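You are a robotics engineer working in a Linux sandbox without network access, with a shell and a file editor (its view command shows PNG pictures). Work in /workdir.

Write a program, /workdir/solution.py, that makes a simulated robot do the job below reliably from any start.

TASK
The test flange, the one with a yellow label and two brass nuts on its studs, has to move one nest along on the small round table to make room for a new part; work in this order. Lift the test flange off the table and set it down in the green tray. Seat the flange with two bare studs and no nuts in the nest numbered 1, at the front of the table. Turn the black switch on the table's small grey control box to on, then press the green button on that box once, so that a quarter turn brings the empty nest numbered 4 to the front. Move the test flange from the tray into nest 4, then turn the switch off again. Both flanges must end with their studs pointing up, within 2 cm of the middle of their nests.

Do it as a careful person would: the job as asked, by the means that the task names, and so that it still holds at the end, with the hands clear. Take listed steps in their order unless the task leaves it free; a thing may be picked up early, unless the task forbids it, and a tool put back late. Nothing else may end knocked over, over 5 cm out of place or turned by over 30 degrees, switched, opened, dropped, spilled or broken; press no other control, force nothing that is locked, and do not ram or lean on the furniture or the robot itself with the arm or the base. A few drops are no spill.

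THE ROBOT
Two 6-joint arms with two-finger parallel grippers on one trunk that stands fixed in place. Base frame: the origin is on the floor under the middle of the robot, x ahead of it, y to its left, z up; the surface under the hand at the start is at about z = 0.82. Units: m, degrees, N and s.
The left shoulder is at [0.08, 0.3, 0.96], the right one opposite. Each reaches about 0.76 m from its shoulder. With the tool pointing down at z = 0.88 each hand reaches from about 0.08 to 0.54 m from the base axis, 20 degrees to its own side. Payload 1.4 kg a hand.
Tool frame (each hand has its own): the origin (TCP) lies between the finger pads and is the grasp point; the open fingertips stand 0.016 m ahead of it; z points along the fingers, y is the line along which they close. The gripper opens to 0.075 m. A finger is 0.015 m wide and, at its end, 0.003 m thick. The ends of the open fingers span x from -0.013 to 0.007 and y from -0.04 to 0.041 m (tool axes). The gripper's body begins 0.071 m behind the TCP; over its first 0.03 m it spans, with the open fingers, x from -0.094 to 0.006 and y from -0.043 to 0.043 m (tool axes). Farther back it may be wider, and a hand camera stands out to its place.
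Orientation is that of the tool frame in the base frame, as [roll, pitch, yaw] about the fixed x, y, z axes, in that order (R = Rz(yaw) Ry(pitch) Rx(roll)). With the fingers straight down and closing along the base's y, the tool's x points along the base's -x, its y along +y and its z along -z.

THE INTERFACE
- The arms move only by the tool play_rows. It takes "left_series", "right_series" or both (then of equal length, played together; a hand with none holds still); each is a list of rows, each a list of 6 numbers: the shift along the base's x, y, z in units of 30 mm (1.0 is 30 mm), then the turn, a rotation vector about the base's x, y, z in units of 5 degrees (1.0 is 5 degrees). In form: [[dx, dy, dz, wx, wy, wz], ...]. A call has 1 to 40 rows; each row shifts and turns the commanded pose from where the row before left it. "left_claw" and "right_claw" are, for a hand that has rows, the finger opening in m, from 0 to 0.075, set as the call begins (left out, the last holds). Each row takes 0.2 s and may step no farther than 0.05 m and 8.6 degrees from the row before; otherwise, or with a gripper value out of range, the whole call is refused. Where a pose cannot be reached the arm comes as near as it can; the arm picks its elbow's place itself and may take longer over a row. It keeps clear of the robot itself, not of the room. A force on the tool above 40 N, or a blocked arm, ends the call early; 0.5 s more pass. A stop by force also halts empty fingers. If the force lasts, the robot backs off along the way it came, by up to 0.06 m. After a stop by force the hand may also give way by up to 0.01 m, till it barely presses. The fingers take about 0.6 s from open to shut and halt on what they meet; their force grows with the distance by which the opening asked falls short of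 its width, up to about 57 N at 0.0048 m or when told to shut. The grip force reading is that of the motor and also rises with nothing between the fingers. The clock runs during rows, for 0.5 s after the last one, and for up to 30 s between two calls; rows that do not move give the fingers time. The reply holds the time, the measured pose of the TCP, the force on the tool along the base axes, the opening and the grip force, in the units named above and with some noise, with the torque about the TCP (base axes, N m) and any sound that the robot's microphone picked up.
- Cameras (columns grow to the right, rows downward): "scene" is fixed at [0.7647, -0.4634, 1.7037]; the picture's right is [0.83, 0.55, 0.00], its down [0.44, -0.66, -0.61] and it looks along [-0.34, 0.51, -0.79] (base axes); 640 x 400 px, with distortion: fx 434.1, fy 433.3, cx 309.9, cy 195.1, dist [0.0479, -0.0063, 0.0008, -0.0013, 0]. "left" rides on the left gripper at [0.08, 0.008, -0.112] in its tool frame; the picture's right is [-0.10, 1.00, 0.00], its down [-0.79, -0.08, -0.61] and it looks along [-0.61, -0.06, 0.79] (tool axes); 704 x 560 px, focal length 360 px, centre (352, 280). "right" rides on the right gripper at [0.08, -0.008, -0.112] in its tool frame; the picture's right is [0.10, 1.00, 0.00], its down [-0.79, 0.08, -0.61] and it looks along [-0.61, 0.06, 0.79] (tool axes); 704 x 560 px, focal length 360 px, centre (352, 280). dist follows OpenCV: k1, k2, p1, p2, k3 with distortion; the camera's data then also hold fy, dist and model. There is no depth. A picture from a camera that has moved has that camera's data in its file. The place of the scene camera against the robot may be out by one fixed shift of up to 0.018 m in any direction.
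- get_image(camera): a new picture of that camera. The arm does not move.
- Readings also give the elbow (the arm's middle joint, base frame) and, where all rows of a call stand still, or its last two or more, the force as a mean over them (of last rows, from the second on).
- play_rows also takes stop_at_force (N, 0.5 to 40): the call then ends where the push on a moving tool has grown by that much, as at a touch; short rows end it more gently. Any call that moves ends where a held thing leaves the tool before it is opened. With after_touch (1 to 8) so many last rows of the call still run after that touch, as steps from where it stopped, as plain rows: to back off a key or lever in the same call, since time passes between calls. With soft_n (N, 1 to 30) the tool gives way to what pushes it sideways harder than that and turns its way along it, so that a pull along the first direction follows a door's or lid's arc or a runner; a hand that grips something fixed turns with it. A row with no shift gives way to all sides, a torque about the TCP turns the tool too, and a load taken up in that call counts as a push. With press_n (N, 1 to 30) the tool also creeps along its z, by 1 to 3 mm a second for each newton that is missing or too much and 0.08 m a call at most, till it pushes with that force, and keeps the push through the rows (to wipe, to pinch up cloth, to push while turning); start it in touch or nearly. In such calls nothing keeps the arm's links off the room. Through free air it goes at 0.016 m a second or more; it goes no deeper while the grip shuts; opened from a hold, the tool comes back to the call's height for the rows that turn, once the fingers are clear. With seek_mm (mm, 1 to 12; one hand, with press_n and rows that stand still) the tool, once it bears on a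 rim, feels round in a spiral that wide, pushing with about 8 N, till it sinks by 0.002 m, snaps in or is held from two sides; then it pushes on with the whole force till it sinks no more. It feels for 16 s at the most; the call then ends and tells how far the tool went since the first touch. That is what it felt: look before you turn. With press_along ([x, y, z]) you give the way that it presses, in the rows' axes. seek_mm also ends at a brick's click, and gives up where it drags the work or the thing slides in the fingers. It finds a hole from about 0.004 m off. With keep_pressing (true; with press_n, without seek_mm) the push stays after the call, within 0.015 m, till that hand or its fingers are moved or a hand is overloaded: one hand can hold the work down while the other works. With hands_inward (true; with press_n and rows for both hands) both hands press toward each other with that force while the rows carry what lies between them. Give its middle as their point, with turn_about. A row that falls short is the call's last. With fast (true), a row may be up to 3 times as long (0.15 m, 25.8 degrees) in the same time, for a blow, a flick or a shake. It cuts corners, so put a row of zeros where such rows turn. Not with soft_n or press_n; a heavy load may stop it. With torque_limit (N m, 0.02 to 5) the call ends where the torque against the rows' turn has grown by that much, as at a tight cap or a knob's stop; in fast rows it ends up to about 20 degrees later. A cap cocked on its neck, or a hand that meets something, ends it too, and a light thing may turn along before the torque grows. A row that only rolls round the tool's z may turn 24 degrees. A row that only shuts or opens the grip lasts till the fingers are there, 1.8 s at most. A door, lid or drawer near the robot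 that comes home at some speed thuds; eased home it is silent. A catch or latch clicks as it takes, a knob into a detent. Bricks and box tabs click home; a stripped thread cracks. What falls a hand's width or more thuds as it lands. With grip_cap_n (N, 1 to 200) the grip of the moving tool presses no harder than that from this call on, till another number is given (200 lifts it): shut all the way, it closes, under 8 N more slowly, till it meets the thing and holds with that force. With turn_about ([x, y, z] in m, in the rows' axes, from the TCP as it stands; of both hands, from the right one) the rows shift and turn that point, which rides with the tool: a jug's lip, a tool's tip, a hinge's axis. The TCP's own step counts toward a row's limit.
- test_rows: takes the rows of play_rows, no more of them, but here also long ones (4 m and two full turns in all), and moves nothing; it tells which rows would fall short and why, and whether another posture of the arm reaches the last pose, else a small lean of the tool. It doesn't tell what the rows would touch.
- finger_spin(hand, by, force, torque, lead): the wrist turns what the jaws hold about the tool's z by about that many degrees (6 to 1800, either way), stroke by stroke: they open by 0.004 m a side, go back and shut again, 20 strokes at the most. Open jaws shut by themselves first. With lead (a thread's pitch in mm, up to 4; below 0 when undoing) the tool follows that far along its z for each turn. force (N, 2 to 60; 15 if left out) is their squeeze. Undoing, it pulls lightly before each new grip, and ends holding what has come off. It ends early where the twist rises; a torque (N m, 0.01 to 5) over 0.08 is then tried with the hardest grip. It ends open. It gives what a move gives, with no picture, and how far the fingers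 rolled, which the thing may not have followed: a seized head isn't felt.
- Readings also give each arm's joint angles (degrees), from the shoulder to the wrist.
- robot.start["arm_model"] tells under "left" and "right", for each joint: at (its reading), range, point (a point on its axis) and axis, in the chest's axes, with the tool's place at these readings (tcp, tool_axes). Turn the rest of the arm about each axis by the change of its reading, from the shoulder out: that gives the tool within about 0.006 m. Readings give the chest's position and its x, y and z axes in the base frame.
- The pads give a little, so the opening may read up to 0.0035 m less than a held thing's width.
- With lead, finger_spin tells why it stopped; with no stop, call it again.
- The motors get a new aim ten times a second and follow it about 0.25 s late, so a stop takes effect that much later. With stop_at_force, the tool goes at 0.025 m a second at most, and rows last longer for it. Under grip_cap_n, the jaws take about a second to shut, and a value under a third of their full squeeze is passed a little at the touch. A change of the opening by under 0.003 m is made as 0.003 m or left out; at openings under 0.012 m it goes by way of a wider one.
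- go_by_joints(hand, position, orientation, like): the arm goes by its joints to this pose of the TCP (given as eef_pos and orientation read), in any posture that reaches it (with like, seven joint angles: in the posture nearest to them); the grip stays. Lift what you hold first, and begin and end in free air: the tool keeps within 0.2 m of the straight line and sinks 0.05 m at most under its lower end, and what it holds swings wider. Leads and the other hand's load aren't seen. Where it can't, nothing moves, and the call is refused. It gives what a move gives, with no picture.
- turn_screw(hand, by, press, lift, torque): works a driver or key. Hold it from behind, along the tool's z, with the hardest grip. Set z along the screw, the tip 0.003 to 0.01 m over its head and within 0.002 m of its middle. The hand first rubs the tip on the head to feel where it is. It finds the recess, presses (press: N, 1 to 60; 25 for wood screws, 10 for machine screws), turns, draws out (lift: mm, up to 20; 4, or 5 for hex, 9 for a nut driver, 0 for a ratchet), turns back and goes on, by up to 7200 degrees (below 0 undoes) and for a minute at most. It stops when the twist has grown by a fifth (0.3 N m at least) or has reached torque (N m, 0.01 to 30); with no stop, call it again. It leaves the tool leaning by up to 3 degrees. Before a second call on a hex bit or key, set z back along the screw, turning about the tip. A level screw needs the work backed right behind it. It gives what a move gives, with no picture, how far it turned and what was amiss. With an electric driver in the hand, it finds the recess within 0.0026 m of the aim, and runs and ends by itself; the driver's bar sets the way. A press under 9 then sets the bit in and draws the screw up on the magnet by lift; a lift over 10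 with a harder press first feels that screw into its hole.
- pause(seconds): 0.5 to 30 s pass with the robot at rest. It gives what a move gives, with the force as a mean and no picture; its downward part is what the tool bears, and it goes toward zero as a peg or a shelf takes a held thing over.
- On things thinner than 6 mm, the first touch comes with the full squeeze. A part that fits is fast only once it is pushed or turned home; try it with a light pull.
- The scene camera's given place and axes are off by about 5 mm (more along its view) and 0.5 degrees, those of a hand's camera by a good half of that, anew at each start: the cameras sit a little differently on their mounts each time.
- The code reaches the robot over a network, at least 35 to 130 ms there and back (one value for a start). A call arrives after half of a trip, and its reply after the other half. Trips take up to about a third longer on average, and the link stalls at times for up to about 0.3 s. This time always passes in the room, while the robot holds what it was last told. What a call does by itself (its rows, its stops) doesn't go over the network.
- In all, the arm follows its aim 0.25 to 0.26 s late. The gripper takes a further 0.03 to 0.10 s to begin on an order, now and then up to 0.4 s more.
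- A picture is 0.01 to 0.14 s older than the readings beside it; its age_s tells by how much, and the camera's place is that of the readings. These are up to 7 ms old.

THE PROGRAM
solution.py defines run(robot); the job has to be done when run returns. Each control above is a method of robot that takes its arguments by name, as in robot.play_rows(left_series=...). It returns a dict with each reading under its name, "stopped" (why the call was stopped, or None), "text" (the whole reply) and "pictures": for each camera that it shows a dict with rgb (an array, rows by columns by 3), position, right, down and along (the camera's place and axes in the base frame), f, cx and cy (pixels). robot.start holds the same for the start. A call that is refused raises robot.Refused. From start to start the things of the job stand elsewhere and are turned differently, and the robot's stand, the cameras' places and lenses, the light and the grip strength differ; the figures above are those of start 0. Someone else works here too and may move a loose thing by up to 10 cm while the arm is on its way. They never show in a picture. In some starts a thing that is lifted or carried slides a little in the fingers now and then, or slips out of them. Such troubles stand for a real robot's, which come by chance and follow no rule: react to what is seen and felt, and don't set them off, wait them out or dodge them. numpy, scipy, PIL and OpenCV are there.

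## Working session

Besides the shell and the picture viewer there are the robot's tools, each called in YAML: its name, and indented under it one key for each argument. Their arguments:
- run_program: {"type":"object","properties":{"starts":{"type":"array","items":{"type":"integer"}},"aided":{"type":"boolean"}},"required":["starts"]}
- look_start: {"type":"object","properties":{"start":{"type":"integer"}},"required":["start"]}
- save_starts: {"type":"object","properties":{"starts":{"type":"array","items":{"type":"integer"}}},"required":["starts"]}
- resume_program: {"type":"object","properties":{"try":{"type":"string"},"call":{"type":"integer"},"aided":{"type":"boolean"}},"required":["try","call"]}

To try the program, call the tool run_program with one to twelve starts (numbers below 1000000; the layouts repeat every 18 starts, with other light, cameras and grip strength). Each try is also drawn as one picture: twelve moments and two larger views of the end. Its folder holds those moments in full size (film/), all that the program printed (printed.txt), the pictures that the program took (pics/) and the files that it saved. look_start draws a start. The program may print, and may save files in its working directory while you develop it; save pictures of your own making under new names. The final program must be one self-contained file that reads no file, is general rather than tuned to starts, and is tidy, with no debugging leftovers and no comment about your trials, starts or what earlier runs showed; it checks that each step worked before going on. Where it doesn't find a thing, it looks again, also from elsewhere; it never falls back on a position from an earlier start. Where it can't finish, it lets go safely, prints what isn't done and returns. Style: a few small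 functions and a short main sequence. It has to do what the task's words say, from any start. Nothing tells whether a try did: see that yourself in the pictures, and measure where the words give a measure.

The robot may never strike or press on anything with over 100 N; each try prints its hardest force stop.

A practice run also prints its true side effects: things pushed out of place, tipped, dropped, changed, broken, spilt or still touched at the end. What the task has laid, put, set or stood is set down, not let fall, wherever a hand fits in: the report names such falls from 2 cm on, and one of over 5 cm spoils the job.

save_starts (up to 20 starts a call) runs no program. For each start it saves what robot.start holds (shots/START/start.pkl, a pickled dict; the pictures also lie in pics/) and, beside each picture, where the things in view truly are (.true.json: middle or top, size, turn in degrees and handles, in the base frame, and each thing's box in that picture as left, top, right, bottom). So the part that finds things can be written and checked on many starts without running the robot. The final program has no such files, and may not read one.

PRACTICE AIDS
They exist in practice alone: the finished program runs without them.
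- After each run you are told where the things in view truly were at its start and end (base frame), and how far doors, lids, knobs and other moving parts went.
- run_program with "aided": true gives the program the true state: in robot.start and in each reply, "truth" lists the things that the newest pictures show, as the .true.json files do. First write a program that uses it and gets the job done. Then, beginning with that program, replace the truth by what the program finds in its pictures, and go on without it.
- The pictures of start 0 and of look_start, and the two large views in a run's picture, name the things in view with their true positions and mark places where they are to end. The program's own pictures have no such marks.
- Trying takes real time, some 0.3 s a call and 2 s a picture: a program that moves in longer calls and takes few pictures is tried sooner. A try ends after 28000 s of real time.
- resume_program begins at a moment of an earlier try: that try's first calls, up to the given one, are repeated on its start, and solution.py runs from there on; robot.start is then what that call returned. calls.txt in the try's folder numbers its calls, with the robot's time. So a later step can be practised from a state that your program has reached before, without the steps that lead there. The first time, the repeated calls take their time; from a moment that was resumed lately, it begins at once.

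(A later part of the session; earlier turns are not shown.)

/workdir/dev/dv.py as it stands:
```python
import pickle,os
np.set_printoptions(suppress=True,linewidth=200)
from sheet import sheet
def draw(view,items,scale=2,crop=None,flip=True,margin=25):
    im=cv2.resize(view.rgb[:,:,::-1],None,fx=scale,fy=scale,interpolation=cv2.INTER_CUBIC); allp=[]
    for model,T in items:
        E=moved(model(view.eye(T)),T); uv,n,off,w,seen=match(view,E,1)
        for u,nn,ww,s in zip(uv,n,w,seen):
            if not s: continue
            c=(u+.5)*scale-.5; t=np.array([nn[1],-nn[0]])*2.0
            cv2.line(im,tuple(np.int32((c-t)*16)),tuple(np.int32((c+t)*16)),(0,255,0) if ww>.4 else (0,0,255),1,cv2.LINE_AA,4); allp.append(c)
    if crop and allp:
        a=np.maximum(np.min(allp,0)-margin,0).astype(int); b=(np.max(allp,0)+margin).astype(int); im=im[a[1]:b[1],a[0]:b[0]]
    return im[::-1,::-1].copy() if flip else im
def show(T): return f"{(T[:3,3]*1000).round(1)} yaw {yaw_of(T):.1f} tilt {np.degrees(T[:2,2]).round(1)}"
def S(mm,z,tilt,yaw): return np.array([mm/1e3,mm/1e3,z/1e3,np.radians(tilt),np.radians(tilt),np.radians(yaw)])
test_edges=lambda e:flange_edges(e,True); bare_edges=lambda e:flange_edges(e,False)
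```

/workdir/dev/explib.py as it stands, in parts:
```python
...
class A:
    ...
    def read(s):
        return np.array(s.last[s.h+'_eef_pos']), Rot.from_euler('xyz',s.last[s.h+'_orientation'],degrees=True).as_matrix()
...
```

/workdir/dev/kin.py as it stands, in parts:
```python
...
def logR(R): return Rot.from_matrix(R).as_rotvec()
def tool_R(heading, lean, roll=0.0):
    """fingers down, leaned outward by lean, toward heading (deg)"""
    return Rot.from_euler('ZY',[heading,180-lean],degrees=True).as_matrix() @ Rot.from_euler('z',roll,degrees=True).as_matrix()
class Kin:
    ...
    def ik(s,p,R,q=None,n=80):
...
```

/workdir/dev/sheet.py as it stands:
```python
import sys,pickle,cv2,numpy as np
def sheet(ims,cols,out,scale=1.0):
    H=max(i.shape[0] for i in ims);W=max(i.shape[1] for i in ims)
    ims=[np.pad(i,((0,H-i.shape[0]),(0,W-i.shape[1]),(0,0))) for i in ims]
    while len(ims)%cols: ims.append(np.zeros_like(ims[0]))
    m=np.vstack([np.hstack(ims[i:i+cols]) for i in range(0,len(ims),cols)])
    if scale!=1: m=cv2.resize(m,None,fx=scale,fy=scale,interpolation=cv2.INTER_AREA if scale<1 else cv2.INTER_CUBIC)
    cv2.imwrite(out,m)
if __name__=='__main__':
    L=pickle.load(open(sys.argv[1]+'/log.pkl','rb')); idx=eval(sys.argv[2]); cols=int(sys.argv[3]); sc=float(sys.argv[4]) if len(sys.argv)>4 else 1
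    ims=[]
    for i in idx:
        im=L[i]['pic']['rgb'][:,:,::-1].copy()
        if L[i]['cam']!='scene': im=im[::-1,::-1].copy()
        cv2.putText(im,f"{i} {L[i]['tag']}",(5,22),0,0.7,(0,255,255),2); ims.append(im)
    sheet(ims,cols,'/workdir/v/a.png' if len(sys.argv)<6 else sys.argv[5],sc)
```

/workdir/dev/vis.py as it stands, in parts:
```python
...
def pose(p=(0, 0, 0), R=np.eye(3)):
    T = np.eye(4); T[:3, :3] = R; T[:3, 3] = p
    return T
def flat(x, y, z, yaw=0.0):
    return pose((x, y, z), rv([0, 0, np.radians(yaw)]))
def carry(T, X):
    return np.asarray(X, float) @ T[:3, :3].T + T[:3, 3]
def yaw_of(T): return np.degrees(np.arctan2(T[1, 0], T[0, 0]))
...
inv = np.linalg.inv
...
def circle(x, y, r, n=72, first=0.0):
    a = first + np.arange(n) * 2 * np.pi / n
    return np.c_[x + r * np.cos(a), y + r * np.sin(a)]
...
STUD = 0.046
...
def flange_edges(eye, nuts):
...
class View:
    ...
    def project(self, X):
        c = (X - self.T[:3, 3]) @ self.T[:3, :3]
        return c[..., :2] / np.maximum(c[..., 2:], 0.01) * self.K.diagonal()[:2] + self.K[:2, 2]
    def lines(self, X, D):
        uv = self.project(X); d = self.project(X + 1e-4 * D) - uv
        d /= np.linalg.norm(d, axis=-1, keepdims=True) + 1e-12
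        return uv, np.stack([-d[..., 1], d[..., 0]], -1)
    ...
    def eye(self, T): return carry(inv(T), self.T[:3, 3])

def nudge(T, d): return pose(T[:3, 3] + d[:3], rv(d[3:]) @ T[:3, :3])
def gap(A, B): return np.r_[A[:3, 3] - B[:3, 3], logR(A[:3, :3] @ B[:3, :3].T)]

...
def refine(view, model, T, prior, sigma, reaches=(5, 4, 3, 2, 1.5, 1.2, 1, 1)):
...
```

View /workdir/v/a.png

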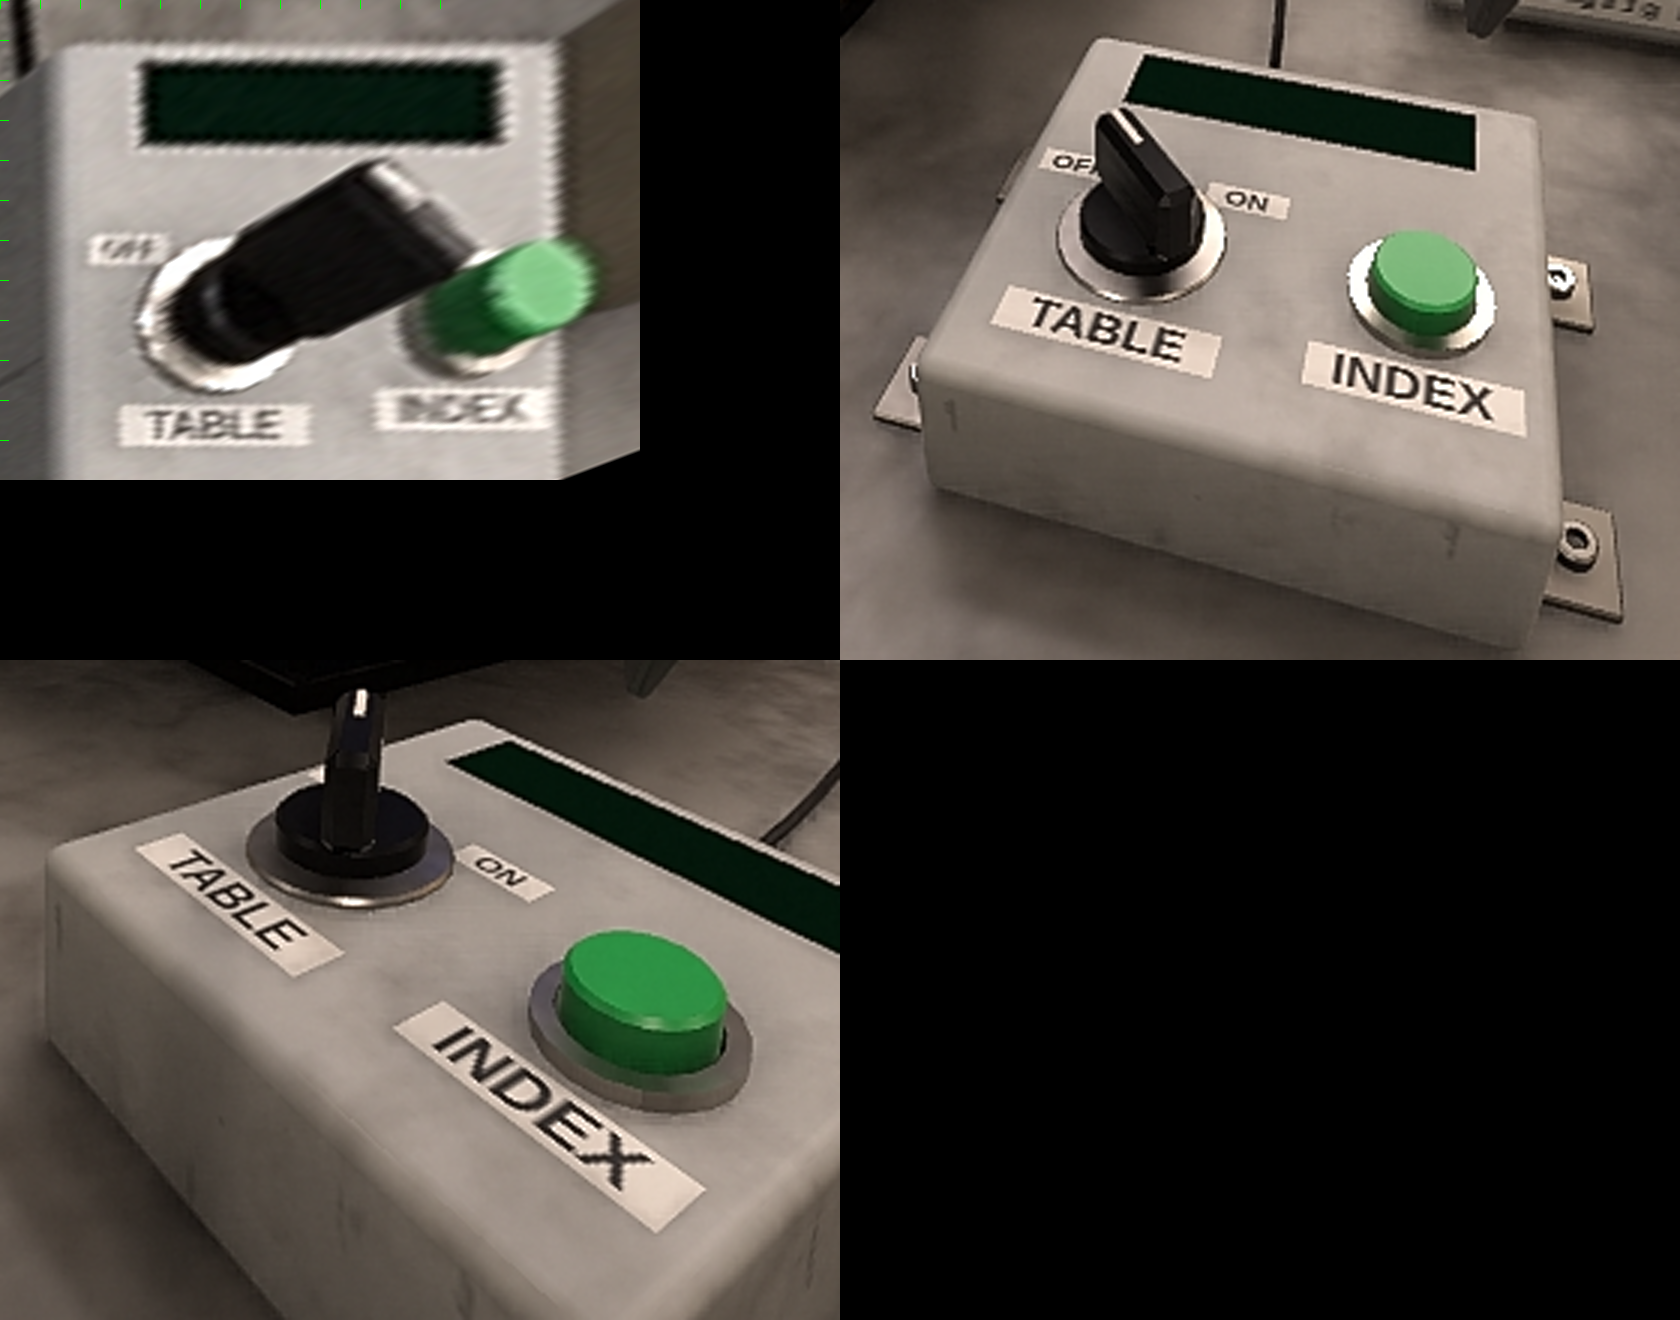

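View /workdir/v/b.png

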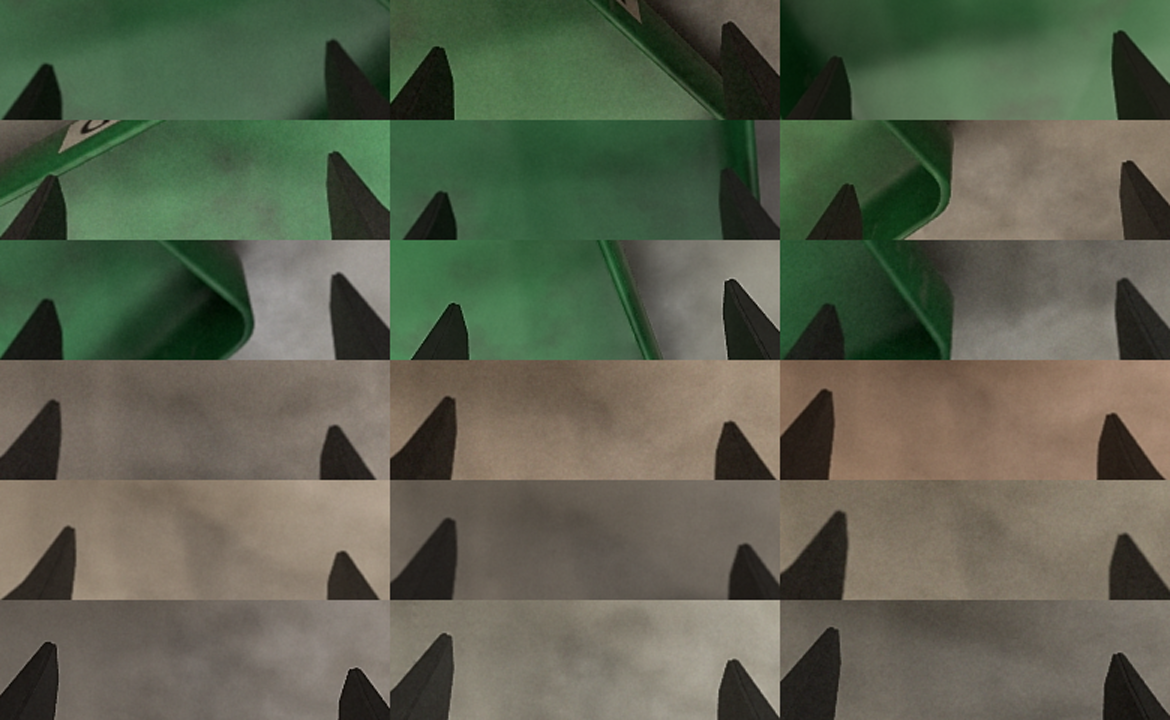

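```bash
cd /workdir/dev && cat >> vis.py <<'EOF'

def edge_maps(view, reach):
    gx, gy = view.gx, view.gy
    size = np.hypot(gx, gy) + 1e-6
    strength = size ** 2 / (size ** 2 + 0.025 ** 2)
    disc = cv2.getStructuringElement(cv2.MORPH_ELLIPSE, (2 * reach + 1,) * 2)
    maps = []
    for a in np.arange(16) * np.pi / 8:
        along = np.clip((gx * np.cos(a) + gy * np.sin(a)) / size, 0, 1) ** 16
        maps.append(cv2.blur(cv2.dilate(np.float32(strength * along), disc), (reach | 1,) * 2))
    maps = np.array(maps)
    either = np.maximum(maps, np.roll(maps, 8, 0))
    return np.concatenate([maps - 0.7 * maps.mean(0), either - 0.7 * either.mean(0)]) * view.free

def scores(view, maps, E, T, D):
    R = Rot.from_rotvec(D[:, 3:]).as_matrix() @ T[:3, :3]
    turned = lambda V: np.swapaxes(R @ V.T, 1, 2)
    uv, n = view.lines(turned(E[:, :3]) + (T[:3, 3] + D[:, :3])[:, None], turned(E[:, 3:6] * np.where(E[:, 6:] < 0, -1, 1)))
    k = np.rint(np.arctan2(n[..., 1], n[..., 0]) * 8 / np.pi).astype(int) % 16 + 16 * (E[:, 6] == 0)
    u, v = (np.clip(np.rint(uv[..., i]), 0, maps.shape[2 - i] - 1).astype(int) for i in (0, 1))
    return maps[k, v, u].mean(1)

def search(view, model, guess, span, yaws=(0,), slack=0.004, samples=30000, keep=6):
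    rng = np.random.default_rng(0)
    reach = int(np.clip(round(slack * view.K[0, 0] / np.linalg.norm(guess[:3, 3] - view.T[:3, 3])), 1, 8))
    maps = edge_maps(view, reach)
    def thinned(T):
        E = model(view.eye(T))
        return E[np.linspace(0, len(E) - 1, min(len(E), 130)).astype(int)]
    found = []
    for yaw in yaws:
        T = nudge(guess, np.r_[0, 0, 0, 0, 0, np.radians(yaw)])
        D = rng.uniform(-1, 1, (samples // len(yaws), 6)) * span
        s = np.concatenate([scores(view, maps, thinned(T), T, d) for d in np.array_split(D, 1 + len(D) // 3000)])
        found += [(s[i], nudge(T, D[i]), T) for i in np.argsort(-s)[:60]]
    starts = []
    for s, T, T0 in sorted(found, key=lambda f: -f[0]):
        if len(starts) < 4 * keep and all(np.abs(gap(T, U) / ([2 * slack] * 3 + [0.2] * 3)).max() > 1 for _, U, _ in starts):
            starts.append((s, T, T0))
    climbed = []
    for s, T, T0 in starts:
        E = thinned(T)
        for scale in (1, 0.7, 0.5):
            D = rng.normal(size=(200, 6)) * scale * np.minimum(span / 2, [slack] * 3 + [0.03, 0.03, 0.06]); D[0] = 0
            s = scores(view, maps, E, T, D); T = nudge(T, D[s.argmax()])
        climbed.append((s.max(), T, T0))
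    fits = [refine(view, model, T, T0, span * 0.7, [max(r * reach, 1) for r in (1, 0.8, 0.6, 0.4, 0.3, 0.2, 0.1, 0.1)]) for _, T, T0 in sorted(climbed, key=lambda f: -f[0])[:keep]]
    return sorted(fits, key=lambda f: -f[1] * f[2])
EOF
cat > t3.py <<'EOF'
for f in ('kin.py','vis.py','dv.py'): exec(open(f).read())
import time,json
def truths(i):
    T={}
    for c in ('scene','left','right'):
        for t in json.load(open(f'../shots/{i}/pics/000_{c}.true.json'))['things']: T.setdefault(t['name']+('_top' if 'top' in t else ''),t)
    return T
if __name__=='__main__':
  for i in range(18):
    s=pickle.load(open(f'../shots/{i}/start.pkl','rb')); v=View(s['pictures']['scene']); tr=truths(i); t=time.time()
    F=search(v,table_edges,flat(0.75,0,0.888),S(200,1,0.3,5),yaws=(-10,0,10),slack=0.007)
    T=F[0][0]; e=(T[:3,3]-tr['round table nest one_top']['top']-[0.128,0,0])*1000
    G=search(v,bare_edges,flat(0.42,-0.1,0.82),S(170,1,0.3,6),yaws=range(0,180,12),slack=0.004,samples=60000)
    B=G[0][0]; eb=(B[:2,3]-tr['bare studded flange']['centre'][:2])*1000
    H=search(v,test_edges,T@flat(-0.128,0,0),S(70,1,0.3,6),yaws=range(0,180,12),slack=0.004,samples=15000)
    C=H[0][0]; ec=(C[:2,3]-tr['studded test flange']['centre'][:2])*1000
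    print(i,'table',e.round(),round(yaw_of(T)),np.round([f[1] for f in F[:3]],2),'| bare',eb.round(),round(yaw_of(B)),np.round([f[1] for f in G[:2]],2),'| test',ec.round(),round(yaw_of(C)),np.round([f[1] for f in H[:2]],2),round(time.time()-t,1))
EOF
python3 t3.py
```

```text
0 table [-1.  8.  1.] 0 [0.66 0.66 0.66] | bare [177. 180.] 85 [0.4  0.39] | test [-1.  6.] 91 [0.5 0.5] 2.5
1 table [-14.  17.  -0.] 0 [0.67 0.67 0.67] | bare [-12.  16.] 91 [0.57 0.57] | test [-11.  13.] 94 [0.45 0.44] 2.7
2 table [-9.  6. -0.] 0 [0.66 0.66 0.66] | bare [-6.  7.] 93 [0.66 0.65] | test [-7.  7.] 91 [0.53 0.52] 2.6
3 table [ 4. -6.  1.] 0 [0.62 0.62 0.62] | bare [ 0. -8.] 92 [0.48 0.47] | test [ 6. -8.] 87 [0.51 0.46] 2.5
4 table [ 5. 34. -0.] 0 [0.56 0.56 0.56] | bare [11. 41.] 86 [0.65 0.65] | test [ 8. 37.] 87 [0.5  0.48] 2.4
5 table [  9. -14.  -0.] 0 [0.7 0.7 0.7] | bare [ 11. -15.] 89 [0.61 0.61] | test [ 11. -15.] 91 [0.61 0.61] 2.6
6 table [-5. 20.  0.] 0 [0.4 0.4 0.4] | bare [-5. 19.] 93 [0.62 0.62] | test [-4. 21.] 94 [0.45 0.45] 2.5
7 table [-17.  -5.  -1.] 0 [0.64 0.64 0.64] | bare [-14.  -6.] 90 [0.64 0.64] | test [-16.  -5.] 90 [0.51 0.51] 2.6
8 table [-4. -8. -0.] 0 [0.67 0.67 0.67] | bare [ 0. -8.] 90 [0.59 0.59] | test [-2. -9.] 90 [0.61 0.61] 2.7
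9 table [-17.  13.  -0.] 0 [0.63 0.63 0.63] | bare [-12.  14.] 94 [0.51 0.5 ] | test [-14.  12.] 93 [0.47 0.47] 2.7
10 table [ 13. -13.  -0.] 0 [0.68 0.68 0.68] | bare [ 16. -16.] 92 [0.59 0.59] | test [ 13. -14.] 89 [0.48 0.46] 2.7
11 table [-13.  -5.   0.] 0 [0.7 0.7 0.7] | bare [-15.  -5.] 89 [0.6  0.58] | test [-12.  -6.] 90 [0.64 0.64] 2.7
12 table [-21.   8.  -0.] 0 [0.71 0.71 0.71] | bare [-22.   9.] 90 [0.6 0.6] | test [-19.   7.] 90 [0.59 0.59] 2.5
13 table [-4.  9.  1.] 0 [0.55 0.55 0.55] | bare [-7. 10.] 92 [0.61 0.61] | test [-5. 12.] 91 [0.46 0.46] 2.6
14 table [-4. 21.  1.] 0 [0.64 0.64 0.64] | bare [-6. 19.] 91 [0.57 0.56] | test [-3. 19.] 87 [0.39 0.38] 2.5
15 table [-4. 10. -0.] 0 [0.63 0.63 0.63] | bare [-3. 11.] 87 [0.65 0.65] | test [-3. 10.] 87 [0.48 0.48] 2.8
16 table [-16.  -2.   0.] 0 [0.68 0.68 0.68] | bare [-17.  -3.] 89 [0.62 0.62] | test [-15.  -3.] 90 [0.53 0.52] 2.7
17 table [ 2. -3. -1.] 0 [0.66 0.66 0.65] | bare [ 5. -4.] 90 [0.71 0.71] | test [ 3. -3.] 90 [0.52 0.52] 2.6
```

```bash
cd /workdir/dev && cat > arm.py <<'EOF'
import pickle
LOG=[]
np.set_printoptions(suppress=True,linewidth=200)
def show(T): return f"{(T[:3,3]*1000).round(1)} yaw {yaw_of(T):.1f} tilt {np.degrees(T[:2,2]).round(1)}"
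def S(mm,z,tilt,yaw): return np.array([mm/1e3,mm/1e3,z/1e3,np.radians(tilt),np.radians(tilt),np.radians(yaw)])
test_edges=lambda e:flange_edges(e,True); bare_edges=lambda e:flange_edges(e,False)
def truth(start,name,key='centre'):
    for t in start['truth']:
        if t['name']==name and key in t: return np.array(t[key])
def dump(): pickle.dump(LOG,open('log.pkl','wb'))
class Arm:
    def __init__(s,robot,hand):
        s.robot=robot; s.hand=hand; s.kin=Kin(robot.start,hand); s.state=robot.start
        s.aim=s.read(); s.bias=np.eye(4)
        s.mount0=inv(s.read())@View(robot.start['pictures'][hand]).T; s.mount=s.mount0.copy()
    def get(s,k): return s.state[f'{s.hand}_{k}']
    def read(s): return pose(s.get('eef_pos'),Rot.from_euler('xyz',s.get('orientation'),degrees=True).as_matrix())
    def tool(s): return s.read()@s.bias
    def q(s): return np.radians(s.get('joint angles'))[[0,1,3,4,5,6]]
    def az(s,p): return np.degrees(np.arctan2(p[1]-s.kin.p[0][1],p[0]-s.kin.p[0][0]))
    def reaches(s,T):
        T=T@inv(s.bias); q,e=s.kin.ik(T[:3,3],T[:3,:3])
        return e<1e-4 and q[3]<np.radians(85) and q[2]>np.radians(24)
    def leaned(s,p,lean=0,heading=None):
        h=s.az(p) if heading is None else heading
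        for l in np.arange(lean,85,1.0):
            if s.reaches(pose(p,tool_R(h,l))):
                if l!=lean: print('lean raised to',l)
                return pose(p,tool_R(h,l))
        raise Exception('unreachable %s'%p)
    def play(s,aims,step=0.03,turn=6,claw=None,rest=0,tag='',**kw):
        rows=[]
        for T in aims:
            d=gap(T,s.aim); n=int(max(1,np.ceil(np.linalg.norm(d[:3])/step),np.ceil(np.degrees(np.linalg.norm(d[3:]))/turn)))
            rows+=[list(np.r_[d[:3]/0.03,np.degrees(d[3:])/5]/n)]*n; s.aim=T
        a={s.hand+'_series':rows+[[0.]*6]*rest}
        if claw is not None: a[s.hand+'_claw']=claw
        s.state=L=s.robot.play_rows(**a,**kw)
        e=gap(s.read(),s.aim)
        extra=[l for l in L['text'].split('\n') if not l.startswith(('left_','right_','chest','time_s','left joints allow','right joints allow'))]
        print(f"{s.hand[0]} {tag} t={L['time_s']:.1f} at={(s.tool()[:3,3]*1000).round(1)} lag={(e[:3]*1000).round(1)} {np.degrees(np.linalg.norm(e[3:])):.1f} F={s.get('ft_force')} op={s.get('opening')} g={s.get('finger_force')} q={np.degrees(s.q()).round().astype(int)} {L['stopped'] or ''} {extra or ''}")
    def go(s,*Ts,**kw): s.play([T@inv(s.bias) for T in Ts],**kw)
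    def settle(s,T,tol=0.001,tries=5):
        for _ in range(tries):
            d=gap(T@inv(s.bias),s.read())
            if np.linalg.norm(d[:3])<tol: break
            s.play([nudge(s.aim,d)],tag='settle')
    def blind(s):
        return [[(0,560),(90,400),(245,235),(272,235),(272,440),(340,400),(430,400),(430,220),(455,220),(640,400),(704,560)]] if s.hand=='left' else [[(704-x,y) for x,y in [(0,560),(90,400),(245,235),(272,235),(272,440),(340,400),(430,400),(430,220),(455,220),(640,400),(704,560)]]]
    def look(s,tag='',cam=None):
        r=s.robot.get_image(camera=cam or s.hand); pic=r['pictures'][cam or s.hand]
        LOG.append(dict(tag=tag,cam=cam or s.hand,pic=pic,truth=r.get('truth'),bias=s.bias.copy(),state={k:v for k,v in s.state.items() if k not in('pictures','text')}))
        v=View(pic,blind=None if cam else s.blind())
        if not cam: v.T=v.T@inv(s.mount0)@s.bias@s.mount
        return v
    def align(s,seen,true):
        s.bias=inv(s.read())@true@inv(seen)@s.tool()
        print('  bias',(s.bias[:3,3]*1000).round(1),np.degrees(logR(s.bias[:3,:3])).round(1))
def up(T,dz,back=0):
    T=T.copy(); f=T[:2,2]-T[:2,0]; T[:2,3]-=f/np.linalg.norm(f)*back; T[2,3]+=dz; return T
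EOF
cat > e2.py <<'EOF'
def run(robot):
    L=Arm(robot,'left');R=Arm(robot,'right')
    TB=flat(*(truth(robot.start,'round table nest one','top')+[0.128,0,0]))
    c=truth(robot.start,'studded test flange'); F=flat(c[0],c[1],0.888,90)
    L.go(up(L.tool(),0.04),L.leaned([0.5,0.12,1.02],30))
    f=search(L.look('table'),table_edges,TB,S(45,40,5,6),slack=0.007); print([round(x[1],2) for x in f]); L.align(f[0][0],TB)
    R.go(up(R.tool(),0.04),R.leaned([0.45,-0.15,1.0],25))
    R.go(R.leaned([0.52,-0.15,1.02],30))
    f=search(R.look('table'),table_edges,TB,S(45,40,5,6),slack=0.007); print([round(x[1],2) for x in f]); R.align(f[0][0],TB)
    L.go(L.leaned([0.50,0.07,0.93],50,0),claw=0.0)
    R.go(R.leaned([0.47,-0.10,1.0],30,60),R.leaned([0.47,-0.035,0.99],35,90)); R.look('side')
    L.go(L.leaned([0.50,0.07,0.90],25,0)); R.look('side25')
    R.go(R.leaned([0.5,-0.15,1.0],30,60),R.leaned([0.56,-0.1,0.98],45,55))
    L.go(L.leaned([0.5,0.12,1.0],40),claw=0.04)
    stud=carry(F,[STUD,0,0.029]); G=L.leaned(stud+[0,0,0.03],45); G[2,3]-=0.03
    L.go(up(G,0.04,0.04))
    v=L.look('pre'); f=search(v,table_edges,TB,S(10,10,2,2),slack=0.004,samples=5000); print([round(x[1],2) for x in f]); L.align(f[0][0],TB)
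    L.go(up(G,0.02)); L.go(G,step=0.01); L.settle(G)
    v=L.look('at'); f=refine(v,table_edges,TB,TB,S(5,5,1,1)); print(show(f[0]),f[1]); f=refine(v,test_edges,F,F,S(5,5,1,1)); print(show(f[0]),f[1])
    R.look('at')
    L.play([L.aim],claw=0.0,rest=4,tag='shut'); L.look('shut'); R.look('shut')
    L.go(up(G,0.035),step=0.01,tag='lift'); L.look('lift'); R.look('lift')
    L.go(up(G,0.035,0.12),tag='back'); L.look('back'); R.look('back')
    dump()
EOF
cat kin.py vis.py arm.py e2.py > ../solution.py
```

```text
(no output)
```

run_program:
  starts: [1]
  aided: true

```text
start 1: the program ran to its end; ended at 30 s after 29 calls; force stops 0; side effects: studded flange is still touched; picture: runs/004_start1/film.png
truly, at the start (base frame, m): studded test flange middle [0.688, 0.03, 0.905], turned -90.0 degrees; green tray top [0.456, 0.172, 0.823], turned 40.0 degrees; bare studded flange middle [0.465, -0.113, 0.837], turned -90.0 degrees; round table nest one top [0.687, 0.025, 0.888], turned -90.0 degrees; round table power switch middle [0.631, -0.198, 0.872], turned to 0.0 degrees (shut 0.0, open 90.0); round table index button middle [0.631, -0.259, 0.865], slid to -0.0 (shut 0.0, open 0.004); round table nest four top [0.815, 0.153, 0.888], turned 180.0 degrees; green tray middle [0.456, 0.172, 0.84], turned 40.0 degrees; brass nut middle [0.688, 0.076, 0.898], turned -90.0 degrees; brass nut middle [0.688, -0.016, 0.898], turned -90.0 degrees; stud middle [0.741, -0.528, 0.827], turned -25.0 degrees
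truly, at the end (base frame, m): studded test flange middle [0.559, 0.077, 0.904], turned -90.0 degrees; green tray top [0.456, 0.172, 0.823], turned 40.0 degrees; bare studded flange middle [0.465, -0.113, 0.837], turned -90.0 degrees; round table nest one top [0.687, 0.025, 0.888], turned -90.0 degrees; round table power switch middle [0.631, -0.198, 0.872], turned to 0.0 degrees (shut 0.0, open 90.0); round table index button middle [0.631, -0.259, 0.865], slid to -0.0 (shut 0.0, open 0.004); round table nest four top [0.815, 0.153, 0.888], turned 180.0 degrees; brass nut middle [0.559, 0.124, 0.898], turned -90.0 degrees; brass nut middle [0.559, 0.032, 0.896], turned -90.0 degrees; green tray middle [0.456, 0.172, 0.84], turned 40.0 degrees; steel flange middle [0.815, -0.1, 0.891], turned 0.0 degrees; small round table middle [0.815, 0.025, 0.882], turned to -0.0 degrees (shut 0.0, open 360.0); steel cup middle [0.71, -0.38, 0.845], turned -90.0 degrees; rusty flange middle [0.858, 0.328, 0.827], turned -93.0 degrees; blackened flange middle [0.943, 0.025, 0.891], turned 90.0 degrees; scale power button middle [0.836, -0.372, 0.861], slid to -0.0 (shut 0.0, open 0.004)
truly, parts that move: round table power switch turns from 0 (shut) to 90 (open) degrees: 0 at the start, 0 to 0 on the way, 0 at the end; round table index button slides from 0 (shut) to 4 (open) mm: -0 at the start, -0 to -0 on the way, -0 at the end; small round table turns from 0 (shut) to 360 (open) degrees: -0 at the start, -0 to -0 on the way, -0 at the end; scale power button slides from 0 (shut) to 4 (open) mm: -0 at the start, -0 to -0 on the way, -0 at the end; scale tare button slides from 0 (shut) to 4 (open) mm: -0 at the start, -0 to -0 on the way, -0 at the end
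l  t=2.6 at=[ 496.7  122.  1020.6] lag=[-3.3  2.   0.6] 0.6 F=[-8.1, 3.2, -3.3] op=0.0751 g=0.0 q=[22 28 62 60 90  0]  
[np.float64(0.62), np.float64(0.62), np.float64(0.62)]
  bias [-0.8 -3.  -4.5] [-1.6 -1.6  0.5]
r  t=5.8 at=[ 447.6 -150.3  994.1] lag=[-2.4 -0.3 -5.9] 1.4 F=[3.1, 1.0, 0.5] op=0.0751 g=0.1 q=[21 20 79 58 90  0]  
r  t=7.0 at=[ 518.  -149.  1022.6] lag=[-2.   1.   2.6] 0.3 F=[-10.2, -3.8, -5.5] op=0.0751 g=0.0 q=[18 31 58 61 90  0]  
[np.float64(0.63), np.float64(0.63), np.float64(0.63), np.float64(0.63), np.float64(0.63)]
  bias [ 0.6  3.5 -1.3] [-0.6 -0.2 -0.6]
l  t=9.7 at=[501.3  70.3 935.2] lag=[1.3 0.2 5.2] 0.6 F=[3.1, -1.3, 1.6] op=0.0 g=36.1 q=[ 32  22 100  14 112  23]  
r  t=12.9 at=[470.8 -37.7 992.3] lag=[ 0.8 -2.8  2.3] 0.8 F=[-12.2, -5.8, -5.6] op=0.0751 g=0.1 q=[ 27  41  48  73  60 -57]  
l  t=14.6 at=[499.8  70.3 903.9] lag=[-0.2  0.3  3.9] 0.7 F=[-5.4, 3.0, -0.7] op=0.0 g=36.0 q=[ 28  40  69  49 100  26]  
r  t=17.1 at=[ 559.9 -102.7  986.5] lag=[-0.1 -2.7  6.5] 1.1 F=[-1.4, 0.0, 1.4] op=0.0751 g=0.1 q=[ 16  35  66  41  65 -29]  
l  t=18.6 at=[500.4 120.6 996.3] lag=[ 0.4  0.7 -3.8] 0.9 F=[2.7, -0.4, -0.5] op=0.04 g=0.1 q=[21 21 82 39 88  0]  
lean raised to 54.0
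l  t=20.6 at=[648.4  88.7 961.3] lag=[-1.9 -0.7  4.3] 0.2 F=[6.0, -1.8, 2.8] op=0.04 g=0.0 q=[19 47 58 23 88  0]  
[np.float64(0.57), np.float64(0.52)]
  bias [-1.5 -6.7 -3. ] [-1.5 -1.2  0.8]
l  t=22.1 at=[688.1  74.4 944.6] lag=[ 0.2 -1.6  7.6] 0.8 F=[-6.2, 2.9, -0.2] op=0.04 g=0.2 q=[19 62 34 31 88  0]  
l  t=23.3 at=[686.9  74.5 921.1] lag=[-1.1 -1.5  4.1] 0.3 F=[-1.4, 0.1, 1.4] op=0.04 g=0.1 q=[19 61 40 26 88  0]  
l settle t=24.1 at=[688.7  75.8 920.9] lag=[-0.3 -1.8  8. ] 0.8 F=[-0.5, 0.7, 1.3] op=0.04 g=0.1 q=[18 61 41 25 88  0]  
l settle t=24.9 at=[688.5  76.6 916.7] lag=[ 0.2 -1.2  7.7] 0.9 F=[7.6, -2.7, 1.9] op=0.04 g=0.0 q=[18 62 40 25 88  0]  
[815.2  25.3 888. ] yaw 0.1 tilt [0. 0.] 0.4918181456692311
[688.7  29.9 888.6] yaw 90.4 tilt [ 0.1 -0.1] 0.6068081788120024
l shut t=26.9 at=[688.  76. 916.] lag=[-0.3 -1.8  6.9] 0.8 F=[-6.9, 1.1, -0.2] op=0.0084 g=52.1 q=[18 62 40 26 87  0]  
l lift t=28.7 at=[678.7  79.3 923.5] lag=[ -9.5   3.4 -28.6] 4.3 F=[-5.5, 0.6, -4.6] op=0.0084 g=52.0 q=[18 64 31 36 87  0]  
l back t=30.2 at=[560.2 120.7 917.3] lag=[-15.1   4.4 -34.9] 5.9 F=[3.9, -2.8, -4.2] op=0.0084 g=52.2 q=[18 29 93 11 87  0]
```

```bash
cd /workdir/dev; cat > t4.py <<'EOF'
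for f in ('kin.py','vis.py','dv.py'): exec(open(f).read())
L=pickle.load(open('../runs/004_start1/log.pkl','rb'))
print([(i,l['tag'],l['cam']) for i,l in enumerate(L)])
def c(i,y0,y1,x0,x1,s=2): return cv2.resize(L[i]['pic']['rgb'][::-1,::-1,::-1][y0:y1,x0:x1],None,fx=s,fy=s,interpolation=cv2.INTER_CUBIC)
sheet([c(2,150,400,200,500),c(3,150,400,200,500),c(5,220,420,250,550),c(6,220,420,150,450),c(7,220,420,250,550),c(8,220,420,150,450)],2,'../v/a.png')
EOF
python3 t4.py
```

```text
[(0, 'table', 'left'), (1, 'table', 'right'), (2, 'side', 'right'), (3, 'side25', 'right'), (4, 'pre', 'left'), (5, 'at', 'left'), (6, 'at', 'right'), (7, 'shut', 'left'), (8, 'shut', 'right'), (9, 'lift', 'left'), (10, 'lift', 'right'), (11, 'back', 'left'), (12, 'back', 'right')]
```

View /workdir/v/a.png

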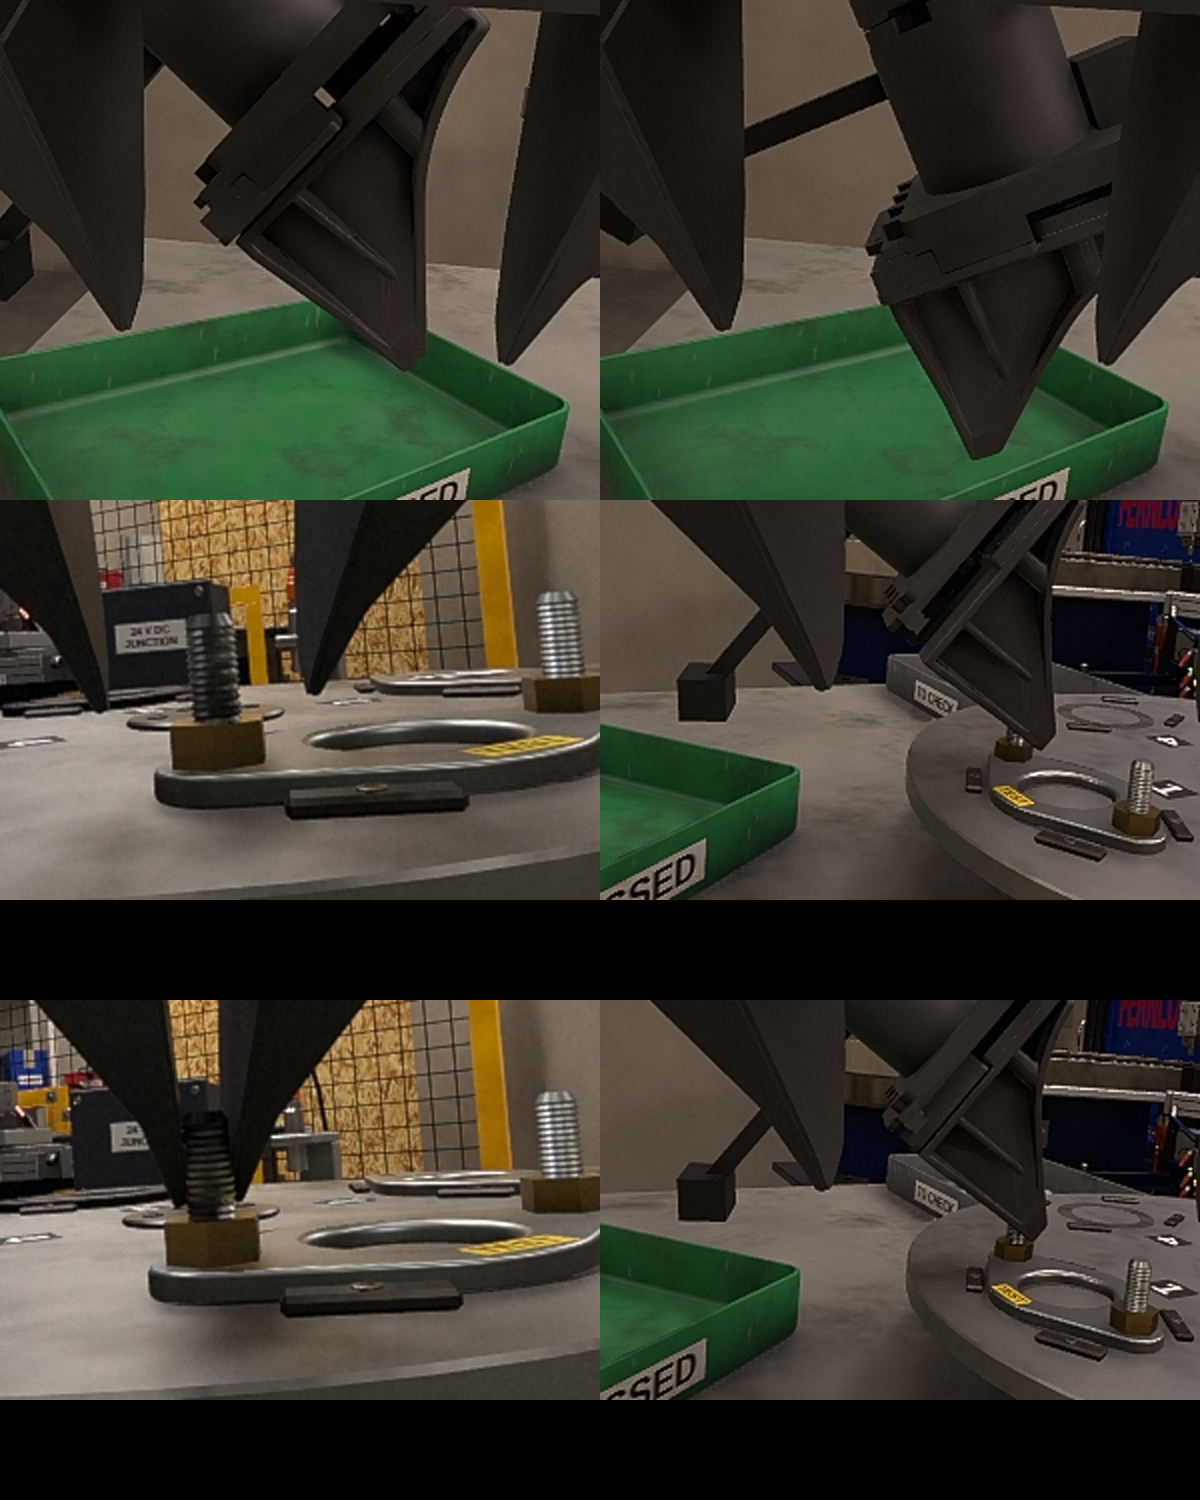

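```bash
cd /workdir/dev; cat > t5.py <<'EOF'
for f in ('kin.py','vis.py','dv.py'): exec(open(f).read())
L=pickle.load(open('../runs/004_start1/log.pkl','rb'))
def rd(st,h): return pose(st[h+'_eef_pos'],Rot.from_euler('xyz',st[h+'_orientation'],degrees=True).as_matrix())
ims=[]
for i in (8,):
    l=L[i]; v=View(l['pic']); M=inv(rd(l['state'],'right'))@v.T; print(M.round(4)); v.T=rd(l['state'],'right')@l['bias']@M
    TB=flat(0.815,0.025,0.888); f=search(v,table_edges,TB,S(15,15,2,3),slack=0.005,samples=8000); print(f[0][1:3]); v.T=TB@inv(f[0][0])@v.T
    TL=rd(L[7]['state'],'left')@L[7]['bias']
    res=0.00025; xs=np.arange(-0.06,0.11,res); zs=np.arange(-0.16,0.04,res); X,Z=np.meshgrid(xs,zs)
    uv=v.project(carry(TL,np.dstack([X,np.full(X.shape,-0.006),Z]))).astype(np.float32)
    im=cv2.remap(v.rgb,uv[...,0],uv[...,1],cv2.INTER_CUBIC)[:,:,::-1]; im=(255*(im/255.)**0.6).astype(np.uint8).copy()
    for x in np.arange(-0.06,0.11,0.01):
        for z in np.arange(-0.16,0.04,0.01): cv2.circle(im,(int((x+.06)/res),int((z+.16)/res)),3 if abs(x)+abs(z)<1e-6 else 1,(0,255,0),-1)
    ims.append(im)
# mean silhouettes, aligned on tips
for h in ('left','right'):
    tips=[];G=[]
    for i in range(18):
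        s=pickle.load(open(f'../shots/{i}/start.pkl','rb')); p=s['pictures'][h]; g=p['rgb'].astype(np.float32).max(2); G.append(g)
        if i<2: print(h,(inv(rd(s,h))@View(p).T).round(4)[:3].tolist(),p['f'])
    m=np.mean(G,0); ims.append(cv2.resize(cv2.cvtColor(np.uint8(np.clip(m*2,0,255)),cv2.COLOR_GRAY2BGR)[160:],None,fx=1,fy=1))
sheet([ims[0],np.vstack(ims[1:])],2,'../v/a.png')
EOF
python3 t5.py
```

```text
[[ 0.098  -0.7876 -0.6084  0.0794]
 [ 0.9952  0.0772  0.0603 -0.0065]
 [-0.0006 -0.6114  0.7913 -0.1125]
 [ 0.      0.      0.      1.    ]]
(np.float64(0.5863634759228044), np.float64(0.9713603818615751))
left [[-0.1, -0.7871, -0.6086, 0.0789], [0.995, -0.0796, -0.0606, 0.0081], [-0.0007, -0.6116, 0.7911, -0.1119]] 359.8
left [[-0.0991, -0.7859, -0.6103, 0.0798], [0.9951, -0.078, -0.0612, 0.0092], [0.0005, -0.6134, 0.7898, -0.1119]] 359.8
right [[0.0954, -0.7872, -0.6093, 0.0805], [0.9954, 0.0757, 0.058, -0.0067], [0.0004, -0.612, 0.7908, -0.1131]] 359.8
right [[0.0972, -0.7867, -0.6096, 0.0809], [0.9953, 0.0774, 0.0587, -0.0077], [0.001, -0.6124, 0.7905, -0.1131]] 359.8
```

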